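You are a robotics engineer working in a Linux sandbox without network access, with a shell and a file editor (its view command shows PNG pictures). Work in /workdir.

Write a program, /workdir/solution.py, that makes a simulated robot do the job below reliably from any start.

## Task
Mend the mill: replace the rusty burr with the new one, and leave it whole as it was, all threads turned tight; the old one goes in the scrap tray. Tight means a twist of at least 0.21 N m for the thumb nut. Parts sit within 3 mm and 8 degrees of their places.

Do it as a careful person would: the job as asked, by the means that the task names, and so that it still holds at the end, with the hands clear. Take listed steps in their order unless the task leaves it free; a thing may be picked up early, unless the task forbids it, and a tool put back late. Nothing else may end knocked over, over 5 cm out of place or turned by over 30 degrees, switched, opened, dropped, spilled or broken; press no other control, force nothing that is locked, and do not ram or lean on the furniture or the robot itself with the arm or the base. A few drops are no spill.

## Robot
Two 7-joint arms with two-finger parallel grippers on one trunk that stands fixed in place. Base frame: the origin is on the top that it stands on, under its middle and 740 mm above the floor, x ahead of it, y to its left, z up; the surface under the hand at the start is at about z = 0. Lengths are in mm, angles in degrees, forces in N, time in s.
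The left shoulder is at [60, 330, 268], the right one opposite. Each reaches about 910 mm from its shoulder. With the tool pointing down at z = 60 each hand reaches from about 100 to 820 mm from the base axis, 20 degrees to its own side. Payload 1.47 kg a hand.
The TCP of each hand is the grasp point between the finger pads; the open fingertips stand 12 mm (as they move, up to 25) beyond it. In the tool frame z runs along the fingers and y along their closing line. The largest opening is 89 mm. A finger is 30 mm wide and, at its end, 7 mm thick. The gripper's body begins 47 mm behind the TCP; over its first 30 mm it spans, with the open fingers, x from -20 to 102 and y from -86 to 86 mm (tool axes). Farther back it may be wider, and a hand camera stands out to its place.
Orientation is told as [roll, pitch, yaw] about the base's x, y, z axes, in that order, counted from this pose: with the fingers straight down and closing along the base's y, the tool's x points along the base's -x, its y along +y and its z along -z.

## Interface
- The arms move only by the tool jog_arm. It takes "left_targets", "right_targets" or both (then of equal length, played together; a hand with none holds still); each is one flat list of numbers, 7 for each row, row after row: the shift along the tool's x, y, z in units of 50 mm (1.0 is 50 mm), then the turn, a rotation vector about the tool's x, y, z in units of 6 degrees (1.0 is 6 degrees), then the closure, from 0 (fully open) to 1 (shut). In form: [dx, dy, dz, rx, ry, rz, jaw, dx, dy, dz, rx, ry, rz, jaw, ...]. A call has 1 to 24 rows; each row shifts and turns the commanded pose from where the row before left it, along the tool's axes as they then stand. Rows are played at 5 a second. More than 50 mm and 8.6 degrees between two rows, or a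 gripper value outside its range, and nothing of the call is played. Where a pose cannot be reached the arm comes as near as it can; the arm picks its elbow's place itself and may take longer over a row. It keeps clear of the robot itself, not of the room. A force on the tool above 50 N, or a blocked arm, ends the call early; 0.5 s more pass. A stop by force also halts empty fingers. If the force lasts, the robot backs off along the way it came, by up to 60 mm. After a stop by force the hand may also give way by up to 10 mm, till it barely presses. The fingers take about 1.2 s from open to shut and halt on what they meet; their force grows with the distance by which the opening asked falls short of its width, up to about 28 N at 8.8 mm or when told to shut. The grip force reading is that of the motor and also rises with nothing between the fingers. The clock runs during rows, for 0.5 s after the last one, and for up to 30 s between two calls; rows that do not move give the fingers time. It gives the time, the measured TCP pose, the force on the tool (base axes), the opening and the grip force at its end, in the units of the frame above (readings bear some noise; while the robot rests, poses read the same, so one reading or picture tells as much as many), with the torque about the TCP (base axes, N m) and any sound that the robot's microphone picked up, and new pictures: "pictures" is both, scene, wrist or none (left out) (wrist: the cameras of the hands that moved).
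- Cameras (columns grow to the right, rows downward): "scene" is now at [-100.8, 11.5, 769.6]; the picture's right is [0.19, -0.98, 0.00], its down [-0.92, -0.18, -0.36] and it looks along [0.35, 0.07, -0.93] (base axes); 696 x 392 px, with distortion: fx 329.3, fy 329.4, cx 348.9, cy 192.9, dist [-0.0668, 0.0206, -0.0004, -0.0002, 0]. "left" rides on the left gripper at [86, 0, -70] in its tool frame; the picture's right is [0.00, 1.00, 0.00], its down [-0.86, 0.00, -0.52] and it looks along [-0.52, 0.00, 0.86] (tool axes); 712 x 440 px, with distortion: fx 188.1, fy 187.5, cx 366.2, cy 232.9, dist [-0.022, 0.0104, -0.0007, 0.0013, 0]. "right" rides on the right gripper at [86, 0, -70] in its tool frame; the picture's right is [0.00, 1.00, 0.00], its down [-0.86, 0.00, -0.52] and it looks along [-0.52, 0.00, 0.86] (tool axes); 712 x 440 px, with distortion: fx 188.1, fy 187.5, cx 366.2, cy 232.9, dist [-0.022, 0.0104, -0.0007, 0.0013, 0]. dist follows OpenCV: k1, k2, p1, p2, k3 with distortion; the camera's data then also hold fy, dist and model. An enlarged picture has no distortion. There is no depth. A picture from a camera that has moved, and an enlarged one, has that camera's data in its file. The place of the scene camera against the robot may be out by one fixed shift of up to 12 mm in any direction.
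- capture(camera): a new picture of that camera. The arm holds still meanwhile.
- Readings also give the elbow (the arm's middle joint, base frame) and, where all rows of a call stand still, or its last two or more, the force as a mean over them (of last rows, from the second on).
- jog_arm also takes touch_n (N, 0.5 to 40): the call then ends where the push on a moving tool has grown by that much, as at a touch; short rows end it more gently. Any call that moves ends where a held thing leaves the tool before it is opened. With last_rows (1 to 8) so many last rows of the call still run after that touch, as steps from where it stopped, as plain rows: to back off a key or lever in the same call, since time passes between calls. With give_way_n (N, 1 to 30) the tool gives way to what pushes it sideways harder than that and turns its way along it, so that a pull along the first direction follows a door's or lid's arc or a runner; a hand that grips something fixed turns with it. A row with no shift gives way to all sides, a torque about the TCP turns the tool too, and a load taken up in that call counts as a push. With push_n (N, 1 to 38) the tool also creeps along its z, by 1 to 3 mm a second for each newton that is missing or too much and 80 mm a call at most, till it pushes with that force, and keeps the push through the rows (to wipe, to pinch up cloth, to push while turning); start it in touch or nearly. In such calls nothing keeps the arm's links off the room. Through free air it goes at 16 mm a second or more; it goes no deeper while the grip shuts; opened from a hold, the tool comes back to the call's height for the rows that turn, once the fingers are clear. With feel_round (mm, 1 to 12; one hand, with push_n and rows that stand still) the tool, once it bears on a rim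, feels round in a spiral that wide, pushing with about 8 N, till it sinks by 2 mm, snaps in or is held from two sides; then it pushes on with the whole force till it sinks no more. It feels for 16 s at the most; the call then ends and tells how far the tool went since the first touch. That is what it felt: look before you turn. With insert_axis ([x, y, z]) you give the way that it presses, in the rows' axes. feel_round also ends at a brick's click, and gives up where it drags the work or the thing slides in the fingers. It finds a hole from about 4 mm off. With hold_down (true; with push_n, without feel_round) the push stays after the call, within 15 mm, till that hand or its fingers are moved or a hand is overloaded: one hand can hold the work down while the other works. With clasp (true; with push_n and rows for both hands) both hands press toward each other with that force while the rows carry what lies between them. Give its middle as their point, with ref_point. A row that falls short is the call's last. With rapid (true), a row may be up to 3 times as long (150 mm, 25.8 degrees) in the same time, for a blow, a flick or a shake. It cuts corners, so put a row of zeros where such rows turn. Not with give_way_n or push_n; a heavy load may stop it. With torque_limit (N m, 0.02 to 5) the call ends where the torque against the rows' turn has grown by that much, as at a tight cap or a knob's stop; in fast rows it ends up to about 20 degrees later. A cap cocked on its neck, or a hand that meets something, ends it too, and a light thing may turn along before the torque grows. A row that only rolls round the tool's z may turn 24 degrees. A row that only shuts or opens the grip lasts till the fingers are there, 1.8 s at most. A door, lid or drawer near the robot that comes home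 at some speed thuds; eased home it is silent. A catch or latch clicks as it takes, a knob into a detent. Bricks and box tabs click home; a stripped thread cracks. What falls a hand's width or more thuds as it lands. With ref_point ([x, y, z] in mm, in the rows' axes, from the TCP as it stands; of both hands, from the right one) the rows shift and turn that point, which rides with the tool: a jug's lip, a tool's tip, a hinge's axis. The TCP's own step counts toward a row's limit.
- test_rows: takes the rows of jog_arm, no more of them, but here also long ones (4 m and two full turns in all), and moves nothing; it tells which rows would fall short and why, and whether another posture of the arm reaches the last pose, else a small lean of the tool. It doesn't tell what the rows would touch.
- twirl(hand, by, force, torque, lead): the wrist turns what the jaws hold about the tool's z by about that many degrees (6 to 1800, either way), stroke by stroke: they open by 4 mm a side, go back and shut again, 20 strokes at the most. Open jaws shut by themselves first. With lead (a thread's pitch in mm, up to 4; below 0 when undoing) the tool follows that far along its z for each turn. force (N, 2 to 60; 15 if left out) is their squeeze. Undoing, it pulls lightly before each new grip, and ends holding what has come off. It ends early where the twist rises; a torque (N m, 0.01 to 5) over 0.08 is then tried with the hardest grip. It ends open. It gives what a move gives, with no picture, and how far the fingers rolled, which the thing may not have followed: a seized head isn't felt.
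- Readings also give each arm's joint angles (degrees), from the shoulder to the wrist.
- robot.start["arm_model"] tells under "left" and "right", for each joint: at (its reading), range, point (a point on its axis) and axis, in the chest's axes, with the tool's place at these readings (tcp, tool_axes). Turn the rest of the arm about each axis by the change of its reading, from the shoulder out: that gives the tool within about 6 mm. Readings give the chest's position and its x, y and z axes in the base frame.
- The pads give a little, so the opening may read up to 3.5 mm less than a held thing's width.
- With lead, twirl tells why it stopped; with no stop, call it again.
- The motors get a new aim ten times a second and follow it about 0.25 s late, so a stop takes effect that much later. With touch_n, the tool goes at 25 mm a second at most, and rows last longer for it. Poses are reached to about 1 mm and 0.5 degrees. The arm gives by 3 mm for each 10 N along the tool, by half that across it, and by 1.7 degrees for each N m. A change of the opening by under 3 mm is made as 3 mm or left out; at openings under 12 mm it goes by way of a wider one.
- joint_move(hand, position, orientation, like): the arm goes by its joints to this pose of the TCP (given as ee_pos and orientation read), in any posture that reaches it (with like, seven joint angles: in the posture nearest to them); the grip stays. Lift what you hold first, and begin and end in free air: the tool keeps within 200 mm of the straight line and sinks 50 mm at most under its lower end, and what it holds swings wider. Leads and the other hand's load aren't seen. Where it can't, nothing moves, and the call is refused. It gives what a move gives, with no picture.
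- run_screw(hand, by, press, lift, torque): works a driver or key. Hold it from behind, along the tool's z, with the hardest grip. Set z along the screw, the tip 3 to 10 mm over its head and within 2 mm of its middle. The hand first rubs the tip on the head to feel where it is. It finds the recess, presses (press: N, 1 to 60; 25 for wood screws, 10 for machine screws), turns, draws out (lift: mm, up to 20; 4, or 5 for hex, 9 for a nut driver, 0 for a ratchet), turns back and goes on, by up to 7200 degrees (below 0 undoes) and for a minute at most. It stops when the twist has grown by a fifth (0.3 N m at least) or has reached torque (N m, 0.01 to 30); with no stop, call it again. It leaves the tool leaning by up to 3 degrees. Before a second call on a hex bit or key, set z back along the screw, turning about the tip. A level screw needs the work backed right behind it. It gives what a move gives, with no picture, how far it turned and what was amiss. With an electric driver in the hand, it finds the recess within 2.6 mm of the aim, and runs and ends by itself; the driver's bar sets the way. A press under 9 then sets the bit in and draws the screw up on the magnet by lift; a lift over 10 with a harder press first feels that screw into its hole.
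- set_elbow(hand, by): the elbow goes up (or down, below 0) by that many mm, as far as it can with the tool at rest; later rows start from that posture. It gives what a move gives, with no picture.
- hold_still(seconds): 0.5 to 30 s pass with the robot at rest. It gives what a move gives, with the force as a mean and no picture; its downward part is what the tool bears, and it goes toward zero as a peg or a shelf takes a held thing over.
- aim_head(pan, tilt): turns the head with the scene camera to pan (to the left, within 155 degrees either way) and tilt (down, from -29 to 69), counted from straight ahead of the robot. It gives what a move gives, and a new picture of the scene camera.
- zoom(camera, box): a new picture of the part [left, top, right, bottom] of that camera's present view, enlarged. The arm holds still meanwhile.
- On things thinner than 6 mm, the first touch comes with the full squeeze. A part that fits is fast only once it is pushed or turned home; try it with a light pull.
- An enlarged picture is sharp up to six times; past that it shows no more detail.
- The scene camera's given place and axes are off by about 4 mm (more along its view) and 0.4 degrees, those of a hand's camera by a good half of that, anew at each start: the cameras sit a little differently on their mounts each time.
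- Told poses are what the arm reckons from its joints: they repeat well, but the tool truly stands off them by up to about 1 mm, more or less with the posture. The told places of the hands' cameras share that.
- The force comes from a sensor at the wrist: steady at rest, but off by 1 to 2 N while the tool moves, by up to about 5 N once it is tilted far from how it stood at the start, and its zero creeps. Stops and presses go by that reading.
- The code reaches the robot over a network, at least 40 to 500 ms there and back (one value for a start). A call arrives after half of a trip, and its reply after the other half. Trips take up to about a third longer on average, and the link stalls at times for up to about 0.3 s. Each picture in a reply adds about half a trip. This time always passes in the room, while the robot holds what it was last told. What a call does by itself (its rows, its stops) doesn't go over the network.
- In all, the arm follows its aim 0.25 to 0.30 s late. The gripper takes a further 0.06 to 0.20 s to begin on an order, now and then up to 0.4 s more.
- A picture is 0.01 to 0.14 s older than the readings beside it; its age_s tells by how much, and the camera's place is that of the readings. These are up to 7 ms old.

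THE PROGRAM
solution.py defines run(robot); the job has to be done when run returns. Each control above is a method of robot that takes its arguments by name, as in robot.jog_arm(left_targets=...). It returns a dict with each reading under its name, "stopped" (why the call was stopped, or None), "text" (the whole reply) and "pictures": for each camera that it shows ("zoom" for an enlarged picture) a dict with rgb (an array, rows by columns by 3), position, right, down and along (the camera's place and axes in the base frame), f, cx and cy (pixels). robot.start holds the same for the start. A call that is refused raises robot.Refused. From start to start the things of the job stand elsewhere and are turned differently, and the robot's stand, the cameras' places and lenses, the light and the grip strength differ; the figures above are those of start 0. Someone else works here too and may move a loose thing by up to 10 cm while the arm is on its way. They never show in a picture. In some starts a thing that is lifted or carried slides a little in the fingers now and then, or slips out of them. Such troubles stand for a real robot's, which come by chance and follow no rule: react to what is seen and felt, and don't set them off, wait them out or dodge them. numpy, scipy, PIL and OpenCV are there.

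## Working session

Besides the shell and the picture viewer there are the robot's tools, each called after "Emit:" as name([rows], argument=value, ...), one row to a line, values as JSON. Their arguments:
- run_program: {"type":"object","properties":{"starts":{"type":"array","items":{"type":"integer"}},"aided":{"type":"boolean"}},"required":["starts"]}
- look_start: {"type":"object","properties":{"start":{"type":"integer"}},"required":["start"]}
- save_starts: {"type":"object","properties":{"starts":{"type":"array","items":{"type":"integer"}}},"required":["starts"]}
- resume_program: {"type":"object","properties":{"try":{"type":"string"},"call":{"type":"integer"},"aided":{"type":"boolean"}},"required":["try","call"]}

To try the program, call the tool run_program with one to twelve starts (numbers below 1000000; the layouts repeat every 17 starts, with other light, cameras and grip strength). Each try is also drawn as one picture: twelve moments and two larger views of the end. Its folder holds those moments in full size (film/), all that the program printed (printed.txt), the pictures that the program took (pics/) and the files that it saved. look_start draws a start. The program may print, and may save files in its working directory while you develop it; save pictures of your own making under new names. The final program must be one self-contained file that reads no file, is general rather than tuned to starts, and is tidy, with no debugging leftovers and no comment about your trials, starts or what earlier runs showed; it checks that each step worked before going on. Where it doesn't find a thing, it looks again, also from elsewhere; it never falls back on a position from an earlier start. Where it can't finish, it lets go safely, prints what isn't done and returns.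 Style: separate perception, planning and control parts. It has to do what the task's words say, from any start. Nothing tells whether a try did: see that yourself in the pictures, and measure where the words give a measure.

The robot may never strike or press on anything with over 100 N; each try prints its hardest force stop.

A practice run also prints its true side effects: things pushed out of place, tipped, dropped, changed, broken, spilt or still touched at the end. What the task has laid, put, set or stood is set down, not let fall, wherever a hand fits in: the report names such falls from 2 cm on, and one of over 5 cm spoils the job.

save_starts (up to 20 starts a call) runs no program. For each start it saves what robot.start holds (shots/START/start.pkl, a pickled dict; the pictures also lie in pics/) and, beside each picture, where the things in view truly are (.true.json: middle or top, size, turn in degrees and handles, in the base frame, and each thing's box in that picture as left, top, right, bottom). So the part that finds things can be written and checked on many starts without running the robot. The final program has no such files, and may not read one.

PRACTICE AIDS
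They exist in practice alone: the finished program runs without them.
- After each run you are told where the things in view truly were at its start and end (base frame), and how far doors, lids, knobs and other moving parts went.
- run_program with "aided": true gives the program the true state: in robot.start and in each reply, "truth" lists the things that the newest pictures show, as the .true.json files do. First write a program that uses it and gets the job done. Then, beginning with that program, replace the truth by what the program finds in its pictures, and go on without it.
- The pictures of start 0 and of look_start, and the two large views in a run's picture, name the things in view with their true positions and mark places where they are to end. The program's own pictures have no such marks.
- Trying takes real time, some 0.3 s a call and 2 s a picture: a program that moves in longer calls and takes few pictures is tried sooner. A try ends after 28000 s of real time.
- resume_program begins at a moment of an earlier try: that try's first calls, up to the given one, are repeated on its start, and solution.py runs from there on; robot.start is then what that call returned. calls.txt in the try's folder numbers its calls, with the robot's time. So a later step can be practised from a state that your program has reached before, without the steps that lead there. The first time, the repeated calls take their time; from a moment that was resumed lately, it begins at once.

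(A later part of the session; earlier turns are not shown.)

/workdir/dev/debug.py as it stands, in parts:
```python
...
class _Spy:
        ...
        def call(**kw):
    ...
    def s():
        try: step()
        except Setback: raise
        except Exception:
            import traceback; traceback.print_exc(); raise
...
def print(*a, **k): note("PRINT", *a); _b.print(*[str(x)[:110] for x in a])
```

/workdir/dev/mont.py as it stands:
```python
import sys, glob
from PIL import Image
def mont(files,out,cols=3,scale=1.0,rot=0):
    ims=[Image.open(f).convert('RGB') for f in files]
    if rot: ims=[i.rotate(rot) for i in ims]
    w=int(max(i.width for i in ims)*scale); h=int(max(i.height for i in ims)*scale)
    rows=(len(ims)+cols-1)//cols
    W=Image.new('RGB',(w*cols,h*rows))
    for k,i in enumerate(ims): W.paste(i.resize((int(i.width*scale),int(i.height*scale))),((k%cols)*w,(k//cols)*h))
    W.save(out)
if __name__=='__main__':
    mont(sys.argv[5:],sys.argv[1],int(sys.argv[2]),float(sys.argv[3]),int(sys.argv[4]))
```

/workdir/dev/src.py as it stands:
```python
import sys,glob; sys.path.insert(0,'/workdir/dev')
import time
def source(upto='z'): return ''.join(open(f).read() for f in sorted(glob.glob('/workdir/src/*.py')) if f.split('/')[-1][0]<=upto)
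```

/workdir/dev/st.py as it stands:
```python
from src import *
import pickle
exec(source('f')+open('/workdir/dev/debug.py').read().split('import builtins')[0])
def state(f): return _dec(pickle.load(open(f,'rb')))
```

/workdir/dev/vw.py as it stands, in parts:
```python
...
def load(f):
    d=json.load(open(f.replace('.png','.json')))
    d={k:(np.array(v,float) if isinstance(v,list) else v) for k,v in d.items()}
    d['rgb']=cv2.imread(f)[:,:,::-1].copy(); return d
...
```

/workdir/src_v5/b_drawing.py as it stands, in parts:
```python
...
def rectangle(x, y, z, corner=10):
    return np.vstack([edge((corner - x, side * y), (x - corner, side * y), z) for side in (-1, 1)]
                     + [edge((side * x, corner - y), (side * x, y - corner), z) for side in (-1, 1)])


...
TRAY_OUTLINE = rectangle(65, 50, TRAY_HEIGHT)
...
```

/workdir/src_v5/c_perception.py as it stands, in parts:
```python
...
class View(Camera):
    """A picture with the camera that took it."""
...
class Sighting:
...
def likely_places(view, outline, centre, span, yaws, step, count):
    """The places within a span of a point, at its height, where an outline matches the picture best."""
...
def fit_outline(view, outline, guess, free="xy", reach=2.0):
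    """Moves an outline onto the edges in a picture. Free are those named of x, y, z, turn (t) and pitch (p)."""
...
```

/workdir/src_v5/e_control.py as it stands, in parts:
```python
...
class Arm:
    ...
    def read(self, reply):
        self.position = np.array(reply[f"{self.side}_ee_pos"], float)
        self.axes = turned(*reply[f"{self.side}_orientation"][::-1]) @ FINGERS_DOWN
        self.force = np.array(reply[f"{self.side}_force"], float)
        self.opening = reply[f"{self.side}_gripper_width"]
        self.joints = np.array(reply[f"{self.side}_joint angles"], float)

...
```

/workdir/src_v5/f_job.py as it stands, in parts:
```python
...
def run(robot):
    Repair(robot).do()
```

```bash
cd /workdir/runs; cat > ../dev/lg.sh <<'E'
#!/bin/bash
# lg.sh run [after-lines]: log lines that follow each drop
grep -v "twist\|between\|==\|\] way \|over \(thumb\|crank\|notched\|hopper\|bush\|new\|rusty\)\|bridge\|Setback: chaos" /workdir/runs/$1/log.txt | sed 's/Sighting(foot=array//; s/np.float64//g; s/  */ /g' | grep -A${2:-7} "CHAOS\|left the tool" | cut -c1-${3:-170}
E
chmod +x ../dev/lg.sh; ../dev/lg.sh 040_start17 9; echo =======; ../dev/lg.sh 040_start18 10; echo ======; ../dev/lg.sh 040_start26 12
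```

```text
[179 c124] CHAOS thumb nut from [297. 21. 36.] opening 0.00 true ((295.00 17.00 8.00) 133.00 0)
[181 c125] lost thumb nut [296.54 21.19 35.8 ]
[192 c134] spot thumb nut ([295. 17.06 0. ] [ -1.54 -4.13 -35.8 ] 0.00 0.79 None)
[201 c140] lift crank [-0.22 0.48 27.1 ] 0.00
[205 c143] !! (heard: thud)
[210 c147] CHAOS crank from [ 237. -154. 131.] opening 0.00 true ((328.00 -207.00 21.00) 174.00 0)
[212 c148] lost crank [ 237.23 -153.84 131.3 ]
[219 c155] spot crank ([ 377.44 -211.57 0. ] [ 140.21 -57.73 -131.3 ] 174.41 0.76 None)
[231 c162] lift notched collar [-0.42 -0.11 26.4 ] -30.00
[242 c169] set down notched collar [200.25 40.35 26.4 249.25] True -0.10
[254 c177] lift hopper [-0. -0.47 63.6 ] 0.00
[269 c183] set down hopper [ 340.13 -400.45 63.6 195.97] True 0.20
[284 c192] lift bush [ 0.04 -0.09 28.5 ] -30.00
[299 c200] CHAOS bush from [148. 72. 31.] opening 0.00 true ((169.00 44.00 8.00) -104.00 0)
[301 c201] lost bush [147.4 72.5 31.4]
[313 c210] spot bush ([169.42 43.45 0. ] [ 22.02 -29.05 -31.4 ] 0.00 0.93 None)
[324 c216] lift rusty burr [ 0.56 0.39 52.6 ] -30.00
[336 c222] tray ([255.6 166. 0. ] 0.69)
[340 c226] tray ([245.6 167.2 0. ] 0.71)
[343 c230] tray ([254.8 165.2 0. ] 0.70)
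[346 c234] tray ([246.4 166.4 0. ] 0.71)
[346 c234] PRINT Setback: the tray is seen at ever other places
[351 c239] tray ([254. 166. 0.] 0.66)
--
[373 c261] CHAOS rusty burr from [246. 167. 16.] opening 0.00 true ((247.00 170.00 24.00) -160.00 0)
[375 c262] lost rusty burr [245.86 166.78 15.5 ]
[383 c269] spot rusty burr ([246.3 170.46 4. ] [ 0.44 3.68 -11.5 ] 0.00 1.00 None)
[390 c274] spot new burr ([105.09 -13.54 0. ] [-0.61 4.97 0. ] 0.00 0.98 None)
[403 c283] lift new burr [-0.21 0.04 54.7 ] -150.00
[417 c289] seat new burr True [ 0.19 -0.38 0. ] [ 0. -0.2 -1.6]
[427 c298] spot bush ([169.31 44.02 0. ] [-0.11 0.57 0. ] 0.00 0.95 None)
[435 c302] PRINT Setback: the fingers touched something over the bush
[444 c309] spot bush ([169.36 44.07 0. ] [0.05 0.05 0. ] 0.00 0.86 None)
[457 c318] lift bush [ 1.07 0.07 27.1 ] -90.00
--
[501 c346] CHAOS hopper from [ 263. -184. 77.] opening 0.00 true ((277.00 -220.00 24.00) -99.00 0)
[503 c347] lost hopper [ 262.77 -183.98 76.6 ]
[511 c355] spot hopper ([ 277.65 -220.29 0. ] [ 14.88 -36.31 -76.6 ] 81.67 0.78 None)
[518 c360] spot hopper ([ 277.39 -220.19 0. ] [-0.26 0.1 0. ] 81.37 0.77 None)
[529 c369] lift hopper [-0.54 -0.19 62.9 ] 0.08
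[541 c375] seat hopper True [0.07 0.39 0.5 ] [-0.3 -0.4 -2.1]
[544 c378] align hopper -90.78 -0.78
[552 c385] spot notched collar ([201.04 40.88 0. ] [1.48 1.29 0. ] 7.75 0.69 None)
[564 c394] lift notched collar [-0.23 0.13 27.3 ] -30.20
[574 c400] CHAOS notched collar from [ 211. -100. 133.] opening 0.00 true ((211.00 -72.00 95.00) -86.00 5)
[576 c401] lost notched collar [211.04 -99.9 132.7 ]
[582 c408] on spindle notched collar None
[584 c410] spot notched collar None
[593 c415] on spindle notched collar None
[595 c417] spot notched collar ([ 341.44 -193.9 0. ] [ 130.4 -94. -132.7] 48.00 0.67 0)
[602 c421] spot notched collar ([ 321.44 -173.7 0. ] [-20. 20.2 0. ] 52.00 0.67 0)
[611 c426] PRINT Setback: the fingers touched something over the notched collar
[617 c432] spot notched collar ([ 321.84 -173.3 0. ] [0.4 0.4 0. ] 54.00 0.62 0)
[632 c439] PRINT Setback: the fingers did not meet the notched collar
=======
[250 c156] CHAOS notched collar from [ 213. -179. 32.] opening 0.00 true ((206.00 -132.00 5.00) -117.00 0)
[252 c157] lost notched collar [ 213.13 -179.12 31.6 ]
[260 c165] spot notched collar ([ 205.99 -131.98 0. ] [ -7.14 47.13 -31.6 ] 3.46 0.62 None)
[273 c172] lift hopper [ 0.19 0.06 63.2 ] 0.00
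[288 c178] set down hopper [ 299.8 -240.01 63.2 200.51] True -0.00
[304 c187] lift bush [ 0.35 -0.64 27.3 ] 30.00
[321 c194] set down bush [199.28 -40.07 27.3 124.22] True 0.10
[339 c203] lift rusty burr [ 0.04 0.03 54.7 ] 30.00
[356 c211] CHAOS rusty burr from [259. 233. 36.] opening 0.00 true ((257.00 209.00 34.00) -162.00 39)
[358 c212] lost rusty burr [259.28 233.25 36. ]
[367 c220] spot rusty burr None
[373 c225] spot rusty burr None
[386 c231] spot rusty burr None
[396 c237] spot rusty burr None
[396 c238] spot rusty burr None
[396 c239] spot rusty burr None
[396 c240] spot rusty burr ([ 308.6 -286.8 0. ] [ 49.32 -520.05 -36. ] 164.00 0.57 0)
[409 c245] spot rusty burr ([ 266.4 -269. 0. ] [-42.2 17.8 0. ] -6.00 0.57 0)
[416 c249] !! (right hand out of reach, approached as far as the arm can: row 2 (row 2: the arm would meet the robot's body; short by 5.0 mm and 0.0 degrees))
======
[220 c141] CHAOS crank from [ 260. -520. 11.] opening 9.20 true ((229.00 -496.00 12.00) 167.00 89)
[222 c142] lost crank [ 260.18 -519.95 10.9 ]
[230 c149] spot crank ([ 188.38 -486.75 0. ] [-71.8 33.2 -10.9] 256.00 0.69 0)
[237 c153] spot crank ([ 186.98 -486.95 0. ] [-1.4 -0.2 0. ] 256.00 0.72 0)
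[258 c160] !! (right hand out of reach, approached as far as the arm can: row 9 (row 9: the arm would meet the robot's body; short by 3.0 mm and 0.0 degrees))
[258 c160] PRINT Setback: the right arm fell short of its aim
[276 c171] spot crank ([ 186.78 -486.55 0. ] [-0.2 0.4 0. ] 256.00 0.72 0)
[297 c178] !! (right hand out of reach, approached as far as the arm can: row 9 (row 9: joint 4 at its end (1 is at the shoulder); short by 5.0 mm and 0.0 degrees))
[297 c178] PRINT Setback: the right arm fell short of its aim
[315 c189] spot crank ([ 187.18 -486.75 0. ] [ 0.4 -0.2 0. ] 256.00 0.72 0)
[335 c196] !! (right hand out of reach, approached as far as the arm can: row 8 (row 8: the arm would meet the robot's body; short by 4.0 mm and 0.0 degrees))
[335 c196] PRINT Setback: the right arm fell short of its aim
[353 c207] spot crank ([ 186.98 -486.95 0. ] [-0.2 -0.2 0. ] 256.00 0.72 0)
```

```bash
cd /workdir/runs; cat > ../dev/pc.py <<'E'
# pc.py run cols scale call...: the pictures that these calls took
import sys,glob,re,subprocess
d='/workdir/runs/'+sys.argv[1]
calls=[l.split() for l in open(d+'/calls.txt') if l[:1].isdigit()]
shots=[int(c[0]) for c in calls if c[3] in('zoom','capture','aim_head')]
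files=[f for f in sorted(glob.glob(d+'/pics/*.png'),key=lambda f:int(f.split('/')[-1].split('_')[0])) if not f.split('/')[-1].startswith('000')]
shots=shots[len(shots)-len(files):]
pick=[files[max(i for i,s in enumerate(shots) if s<=int(c))] for c in sys.argv[4:]]
print([f.split('/')[-1] for f in pick])
subprocess.run(['python3','/workdir/dev/mont.py','/tmp/a.png',sys.argv[2],sys.argv[3],'0',*pick])
E
python3 ../dev/pc.py 040_start17 3 0.9 222 226 408 410 415 417; cp /tmp/a.png /tmp/b.png; python3 ../dev/pc.py 040_start18 3 0.9 220 225 231 240 245 238
```

```text
['258_zoom.png', '262_zoom.png', '454_zoom.png', '456_zoom.png', '461_zoom.png', '463_zoom.png']
['257_zoom.png', '262_zoom.png', '269_zoom.png', '278_zoom.png', '283_zoom.png', '276_zoom.png']
```

View /tmp/b.png

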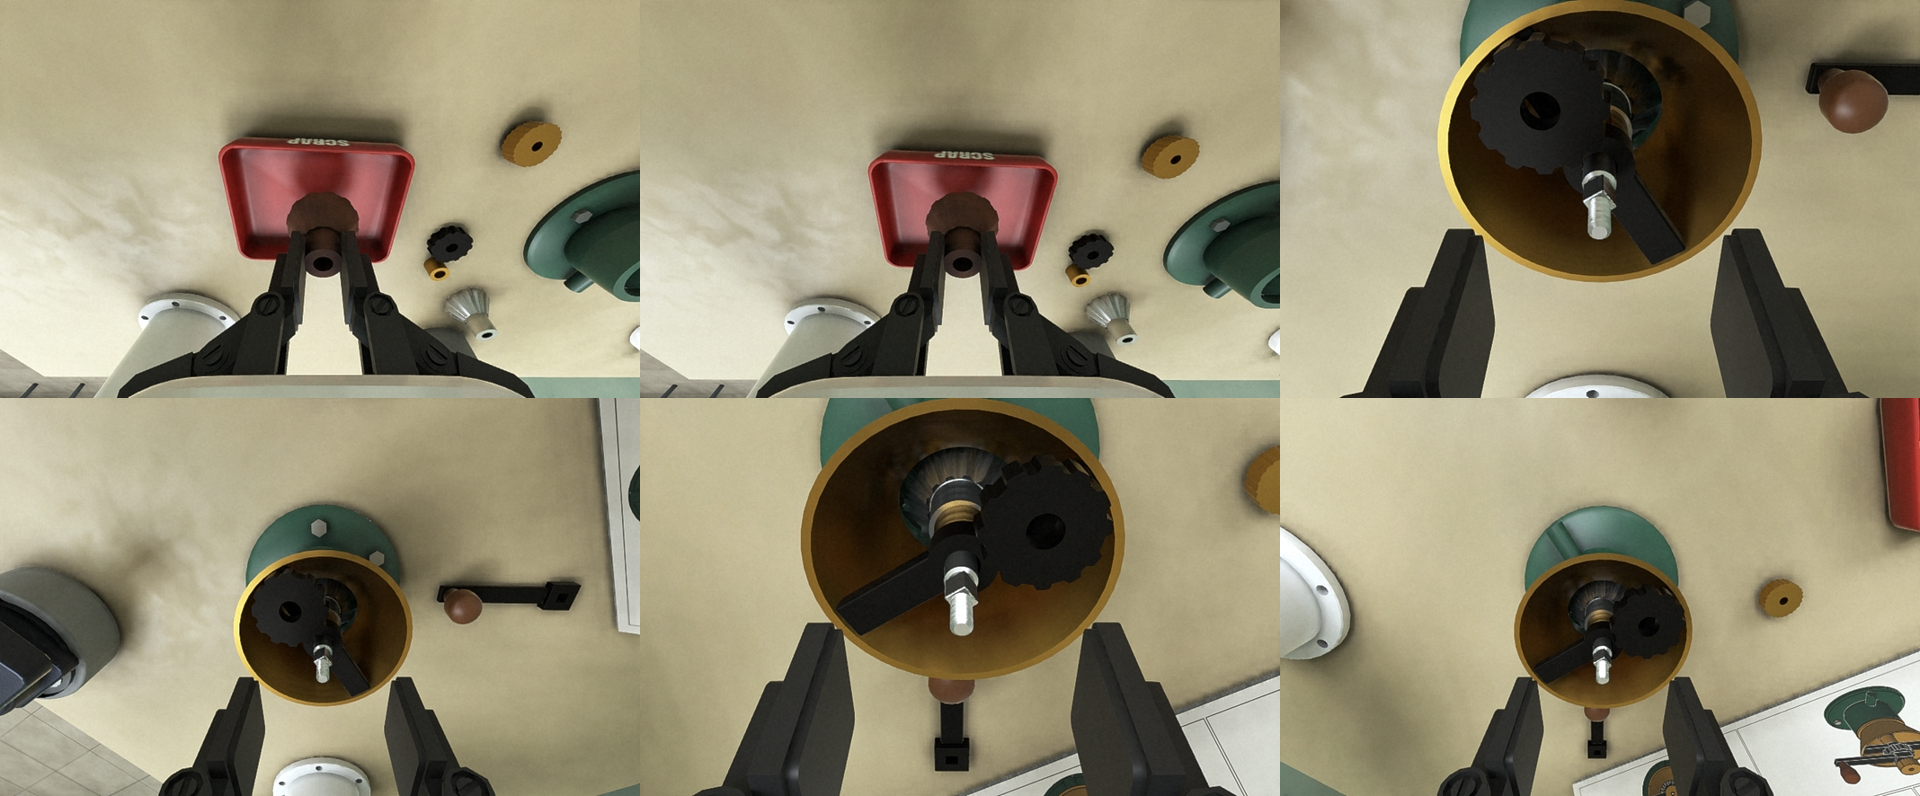

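View /tmp/a.png

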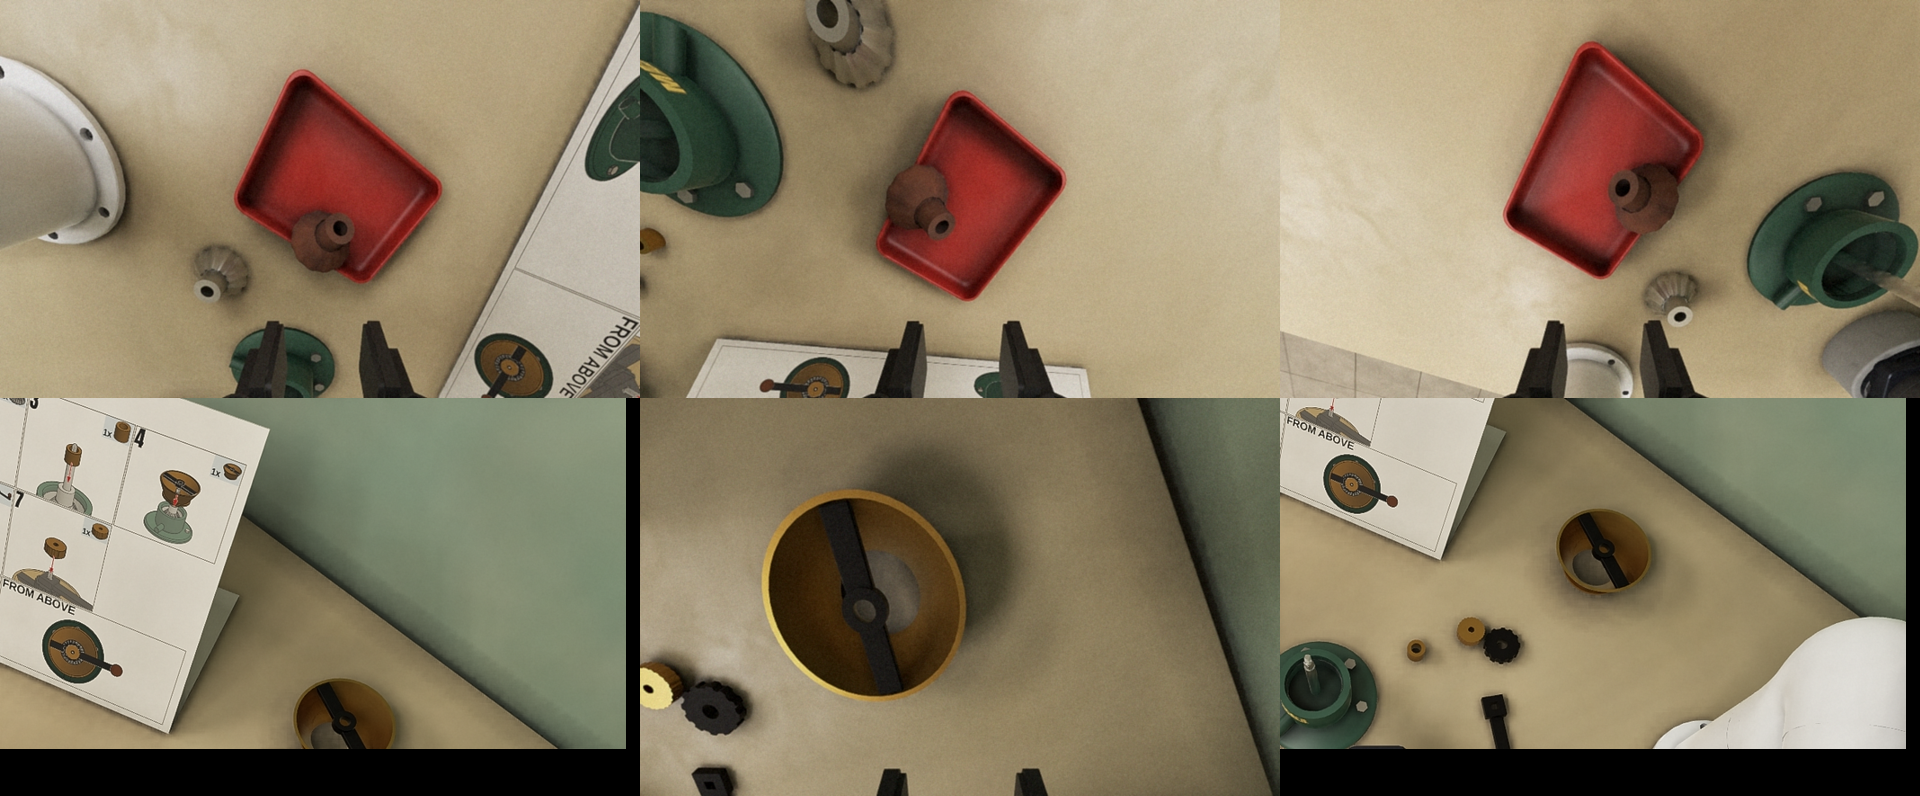

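```bash
cd /workdir
cd dev; cat > t26.py <<'E'
exec(open('st.py').read())
from vw import load
def show(f,spots,sc=0.9):
    v=View(load('../runs/'+f)); lg=np.log(cv2.GaussianBlur(v.rgb,(0,0),2)+4)
    for name,(x,y) in spots.items():
        r,g,b=lg[int(y/sc),int(x/sc)]; c=np.array([g,r-b,r-g])-v.table_colour
        print(f'{name:10s}',c.round(2),'w-r',round(float(c[1]-c[2]),2))
show('040_start18/pics/257_zoom.png',dict(rust=(305,245),rust2=(325,215),rustneck=(328,232),red=(330,160),reddark=(270,160),rim=(270,135),green=(240,350),steel=(225,265)))
show('040_start18/pics/269_zoom.png',dict(rust=(385,200),rustdark=(360,215),red=(310,130),reddark=(290,235),green=(560,205),greendark=(570,270)))
show('040_start17/pics/454_zoom.png',dict(collar=(230,90),bridge=(365,215),bowl=(400,120),bowl2=(260,220),bowl3=(440,170),knob=(570,105),crank=(620,75),green=(400,20),burr=(350,75)))
show('040_start17/pics/258_zoom.png',dict(rust=(305,212),rustneck=(310,262),red=(270,200),nut=(520,150),bush=(432,272),green=(560,225),steel=(465,300)))
for f in ('040_start17/pics/258_zoom.png','040_start17/pics/262_zoom.png','040_start18/pics/257_zoom.png','040_start18/pics/262_zoom.png'):
    v=View(load('../runs/'+f)); c=np.array([250,170,0.]) if '17' in f else np.array([270,230,0.])
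    for name,o in (('outer',TRAY_OUTLINE),('both',np.vstack([rectangle(65,50,26),rectangle(62,47,26)])),('both2',np.vstack([rectangle(65,50,26),rectangle(61,46,26)]))):
        gs=likely_places(v,o,c,130,np.arange(0,180,3),1.6,count=6); f2=max((fit_outline(v,o,g,'xyt',3.0) for g in gs[:4]),key=lambda s:s.support)
        print(f[9:],name,gs[0].foot[:2].round(1),round(float(gs[0].support),2),f2.foot[:2].round(1),round(f2.yaw),round(f2.support,2))
E
python3 t26.py
```

```text
rust       [-0.9   0.38  0.37] w-r 0.01
rust2      [-1.2   0.33  0.44] w-r -0.11
rustneck   [-0.76  0.27  0.3 ] w-r -0.02
red        [-0.92  0.77  0.91] w-r -0.13
reddark    [-1.79  0.82  0.83] w-r -0.01
rim        [-1.9   1.13  1.14] w-r -0.01
green      [-0.6  -0.45 -0.41] w-r -0.04
steel      [-0.43 -0.03  0.03] w-r -0.06
rust       [-1.33  0.44  0.35] w-r 0.09
rustdark   [-1.05  0.4   0.35] w-r 0.05
red        [-0.98  0.67  0.78] w-r -0.12
reddark    [-1.47  0.78  0.86] w-r -0.08
green      [-1.29 -0.32 -0.37] w-r 0.05
greendark  [-1.54 -0.3  -0.26] w-r -0.04
collar     [-1.46 -0.23 -0.05] w-r -0.19
bridge     [-1.67 -0.22 -0.05] w-r -0.17
bowl       [-1.75  1.41  0.4 ] w-r 1.01
bowl2      [-1.63  1.27  0.39] w-r 0.89
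bowl3      [-1.4   0.95  0.28] w-r 0.67
knob       [-0.66  0.18  0.22] w-r -0.05
crank      [-2.04 -0.11 -0.05] w-r -0.05
green      [-0.78  0.79  0.22] w-r 0.57
burr       [-2.13  0.34  0.08] w-r 0.26
rust       [-1.46  0.38  0.32] w-r 0.06
rustneck   [-1.45  0.04  0.16] w-r -0.12
red        [-0.48  0.27  0.48] w-r -0.2
nut        [-0.54  0.86  0.24] w-r 0.62
bush       [-0.44  0.78  0.22] w-r 0.56
green      [-0.61 -0.45 -0.38] w-r -0.07
steel      [-0.34 -0.14 -0.06] w-r -0.09
17/pics/258_zoom.png outer [249.6 166.4] 0.69 [247.4 164.9] 88 0.51
17/pics/258_zoom.png both [252.8 166.4] 0.71 [253.2 165.4] 88 0.4
17/pics/258_zoom.png both2 [252.8 166.4] 0.7 [253.  164.5] 88 0.36
17/pics/262_zoom.png outer [246.4 164.8] 0.72 [247.1 164.7] 88 0.53
17/pics/262_zoom.png both [248.  166.4] 0.67 [248.3 165.3] 88 0.39
17/pics/262_zoom.png both2 [249.6 166.4] 0.63 [257.9 167.9] 88 0.36
18/pics/257_zoom.png outer [272.8 229.6] 0.81 [273.2 228.8] 127 0.62
18/pics/257_zoom.png both [272.8 231.2] 0.83 [271.5 231.1] 127 0.45
18/pics/257_zoom.png both2 [272.8 231.2] 0.83 [272. 233.] 127 0.44
18/pics/262_zoom.png outer [269.6 229.6] 0.84 [270.4 230. ] 127 0.65
18/pics/262_zoom.png both [268.  232.8] 0.85 [269.3 231.7] 127 0.46
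18/pics/262_zoom.png both2 [269.6 231.2] 0.83 [268.  233.2] 127 0.42
```

```bash
cd /workdir; wc -l src/*.py; cat src/a_head.py src/b_drawing.py
```

```text
   55 src/a_head.py
  142 src/b_drawing.py
  409 src/c_perception.py
  379 src/d_planning.py
  179 src/e_control.py
  611 src/f_job.py
 1775 total
"""Mends the hand mill: takes it apart, scraps the rusty burr, fits the new one and rebuilds the mill.

Lengths are in mm, angles in degrees, forces in N and torques in N m. The file has five parts: the
drawing of the mill, perception, planning, control, and the job that uses them.
"""
from collections import Counter
from dataclasses import dataclass, field
from functools import cache, cached_property, partial

import cv2
import numpy as np
from scipy import ndimage
from scipy.optimize import least_squares
from scipy.sparse import coo_matrix, csgraph
from scipy.spatial import cKDTree
from scipy.spatial.transform import Rotation

HANDS = ("left", "right")
FINGERS_DOWN = np.diag([-1.0, 1.0, -1.0])


class Setback(Exception):
    """A step did not work out; it may be tried again after a fresh look."""


def wrap(angle, period=360.0):
    return (angle + period / 2) % period - period / 2


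def unit(angle):
    return np.array([np.cos(np.radians(angle)), np.sin(np.radians(angle))])


def bearing(vector):
    return float(np.degrees(np.arctan2(vector[1], vector[0])))


def distance(a, b):
    return float(np.linalg.norm(np.asarray(a)[:2] - np.asarray(b)[:2]))


def at_height(places, z):
    places = np.asarray(places, float)[..., :2]
    return np.concatenate([places, np.full((*places.shape[:-1], 1), z, float)], axis=-1)


def turned(yaw, pitch=0.0, roll=0.0):
    return Rotation.from_euler("xyz", [roll, pitch, yaw], degrees=True).as_matrix()


def tool_axes(yaw, pitch=0.0):
    """The tool's axes at a yaw; a pitch raises the side of the hand that carries the camera."""
    return turned(yaw, pitch) @ FINGERS_DOWN


# ----------------------------------------------------------------------------------------------------
# The drawing of the mill. Each part has its origin at its foot, on the spindle's axis, with x along
# the crank. An outline has one row per edge point: place, tangent, and the outward normal of the wall
# that has to face the camera for the point to show (zeros where it shows from all round).
# ----------------------------------------------------------------------------------------------------

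def arc(radius, z, start=0.0, end=360.0, foot=False):
    count = int(np.clip(np.radians(end - start) * radius / 0.8, 2, 100))
    out = unit(start + (np.arange(count) + 0.5) * (end - start) / count).T
    flat = np.zeros((count, 1))
    return np.hstack([radius * out, flat + z, -out[:, 1:], out[:, :1], flat, out * foot, flat])


def edge(a, b, z, out=(0.0, 0.0)):
    a, b = np.array(a, float), np.array(b, float)
    length = np.linalg.norm(b - a)
    count = int(np.clip(length / 0.9, 2, 36))
    shares = (np.arange(count) + 0.5) / count
    return np.array([[*(a + s * (b - a)), z, *((b - a) / length), 0, *out, 0] for s in shares])


def wall(a, b, low, high):
    """The silhouette of a wall that faces right on the way from a to b: its foot from the front, else its top."""
    out = unit(bearing(np.subtract(b, a)) - 90)
    return np.vstack([edge(a, b, low, out), edge(a, b, high, -out)])


def block(half, low, high):
    corners = [half * np.sqrt(2) * unit(45 + 90 * k) for k in range(5)]
    return np.vstack([wall(a, b, low, high) for a, b in zip(corners, corners[1:])])


def bar(start, end, half, low, high):
    return np.vstack([wall((start, -half), (end, -half), low, high), wall((end, half), (start, half), low, high)])


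def rectangle(x, y, z, corner=10):
    return np.vstack([edge((corner - x, side * y), (x - corner, side * y), z) for side in (-1, 1)]
                     + [edge((side * x, corner - y), (side * x, y - corner), z) for side in (-1, 1)])


def teeth(z, foot=False):
    rows = []
    for a in range(0, 360, 30):
        rows += [arc(19.0, z, a - 14, a - 1, foot), arc(17.2, z, a + 3.5, a + 11.5, foot)]
        if not foot:
            rows += [edge(19.0 * unit(a), 17.2 * unit(a + 3), z), edge(17.2 * unit(a + 12), 19.0 * unit(a + 15), z)]
    return np.vstack(rows)


def raised(outline, z):
    return outline + np.array([0, 0, z, 0, 0, 0, 0, 0, 0])


@dataclass(frozen=True, eq=False)
class Kind:
    name: str
    colour: str         # of the top face
    seat: float         # height of the foot in the whole mill
    top: float          # height of the top face at the bore
    width: float        # between the fingers
    tips: float         # height of the fingertips in the grip
    period: float       # turn after which the part looks the same; 0 for a round one
    discs: tuple        # (x, radius, height) of upright discs that cover it
    face: tuple         # radius and height of a ring on its top face, whose colour tells it from others
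    outline: np.ndarray


BORE, MOUTH = 5.5, 6.45     # radii of the bore, and of its chamfer under the collar and the bush
BURR_OUTLINE = np.vstack([arc(11.0, 40), arc(BORE, 40)])
HOPPER_RIM = np.vstack([arc(49.95, 44), arc(46.85, 44)])
CRANK_ARM = bar(16, 74, 6.8, 1, 4.9)

NUT = Kind("thumb nut", "brass", 110, 16, 28.4, 5, 0, ((0, 14.5, 16),), (9, 16),
           np.vstack([arc(14.4, 16), arc(3.2, 16), arc(14.4, 5, foot=True)]))
CRANK = Kind("crank", "black", 101, 9, 22, 2, 360, ((0, 16, 9), (26, 10, 9), (44, 10, 9), (62, 10, 9), (88, 14, 41)),
             (8, 9), np.vstack([block(11, 0, 9), CRANK_ARM]))
COLLAR = Kind("notched collar", "black", 91, 10, 38, 2, 30, ((0, 19, 10),), (11, 10),
              np.vstack([arc(BORE, 10), teeth(10), teeth(0, foot=True)]))
HOPPER = Kind("hopper", "brass", 44, 47, 22, 38, 180, ((0, 50, 47),), (48.4, 44),
              np.vstack([HOPPER_RIM, arc(BORE, 47), bar(14, 44, 7.3, 39.6, 42.5), bar(-44, -14, 7.3, 39.6, 42.5)]))
BUSH = Kind("bush", "brass", 66, 15, 18.8, 2, 0, ((0, 9.4, 15),), (7.5, 15),
            np.vstack([arc(9.4, 15), arc(BORE, 15), arc(9.4, 0, foot=True)]))
OLD_BURR = Kind("rusty burr", "rust", 26, 40, 22, 29, 0, ((0, 25.5, 40),), (8.2, 40), BURR_OUTLINE)
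NEW_BURR = Kind("new burr", "steel", 26, 40, 22, 29, 0, ((0, 25.5, 40),), (8.2, 40), BURR_OUTLINE)


def drum(*rings, x=0.0):
    """The corners of a convex solid of revolution, from its rings' radii and heights."""
    return np.vstack([at_height(radius * unit(np.arange(0, 360, 20)).T + (x, 0), z) for radius, z in rings])


def box(xs, ys, zs):
    return np.array([(x, y, z) for x in xs for y in ys for z in zs], float)


class Lie:
    """A way in which a part may lie after a fall.

    The origin is on the table under the part's middle (the crank's: under its knob). On its side, its top points along -x.
    The holds are where the fingers grip it, closing along y and, if they can, along x: x, y and the width between them.
    """

    def __init__(self, solids, axes, period, holds):
        solids = [solid @ axes.T for solid in solids]
        corners = np.vstack(solids)
        origin = (corners[:, 0].min() + corners[:, 0].max()) / 2, solids[0][:, 1].mean(), corners[:, 2].min()
        self.solids, self.period, self.holds = [solid - origin for solid in solids], period, holds
        self.tipped = axes[2, 2] < 0.5
        self.radius = np.linalg.norm((corners - origin)[:, :2], axis=1).max()
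        self.discs = ((0, self.radius, np.ptp(corners[:, 2])),)


ON_ITS_SIDE, UPSIDE_DOWN, PROPPED_UP = turned(0, -90), turned(0, 180), turned(0)
NUT_SOLIDS = [drum((14.4, 5), (14.4, 16)), drum((7.5, 0), (7.5, 5))]
COLLAR_SOLIDS = [drum((18.5, 0), (18.5, 10))]
BUSH_SOLIDS = [drum((9.4, 0), (9.4, 15))]
BURR_SOLIDS = [drum((24.5, 0), (11, 20)), drum((11, 20), (11, 40))]
CRANK_SOLIDS = [drum((7.5, 15), (12, 24), (12, 35), (6, 41), x=88), drum((6, 5), (7.5, 15), x=88),
                box((11, 97), (-6.8, 6.8), (0.5, 5)), box((-11, 11), (-11, 11), (0, 9))]
OVERTURNED = {NUT: Lie(NUT_SOLIDS, UPSIDE_DOWN, 0, [(-1, 0, 28.4), (0, 0, 28.4)]),
              COLLAR: Lie(COLLAR_SOLIDS, UPSIDE_DOWN, 0, [(1, 0, 38), (0, 0, 38)]),
              BUSH: Lie(BUSH_SOLIDS, UPSIDE_DOWN, 0, [(-6, 0, 18.8), (0, 0, 18.8)])}
LIES = {NUT: [Lie(NUT_SOLIDS, ON_ITS_SIDE, 360, [(-9, 0, 28.4), (0, 0, 16)]), OVERTURNED[NUT]],
        CRANK: [Lie(CRANK_SOLIDS, turned(0, -82) @ turned(90 * side), 360, [(-9, 0, 24), (17, -40 * side, 5.5)])
                for side in (-1, 1)],
        COLLAR: [Lie(COLLAR_SOLIDS, ON_ITS_SIDE, 180, [(-11, 0, 38), (0, 0, 10)]),
                 Lie(COLLAR_SOLIDS, PROPPED_UP, 0, [(0, 0, 38), (0, 0, 38)])],
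        BUSH: [Lie(BUSH_SOLIDS, ON_ITS_SIDE, 180, [(-9, 0, 18.8), (0, 0, 15)])],
        **dict.fromkeys((OLD_BURR, NEW_BURR), [Lie(BURR_SOLIDS, turned(0, -110), 360, [(-24, 0, 22)])])}
OVERTURNED_NUT_OUTLINE = np.vstack([arc(14.4, 11), arc(7.5, 16), arc(4, 16), arc(14.4, 0, foot=True)])

MILL_OUTLINE = np.vstack([raised(HOPPER_RIM, HOPPER.seat), raised(arc(14.4, 16), NUT.seat)])
MILL_RADIUS = 62        # foot and spout
STUD_TOP = 123
THREAD_PITCH = 1.0
THREAD_TURNS = 6
TRAY_SIZE, TRAY_FLOOR, TRAY_HEIGHT = (130, 100), 4, 26
TRAY_OUTLINE = rectangle(65, 50, TRAY_HEIGHT)
TRAY_RIM = rectangle(63, 48, TRAY_HEIGHT)
```

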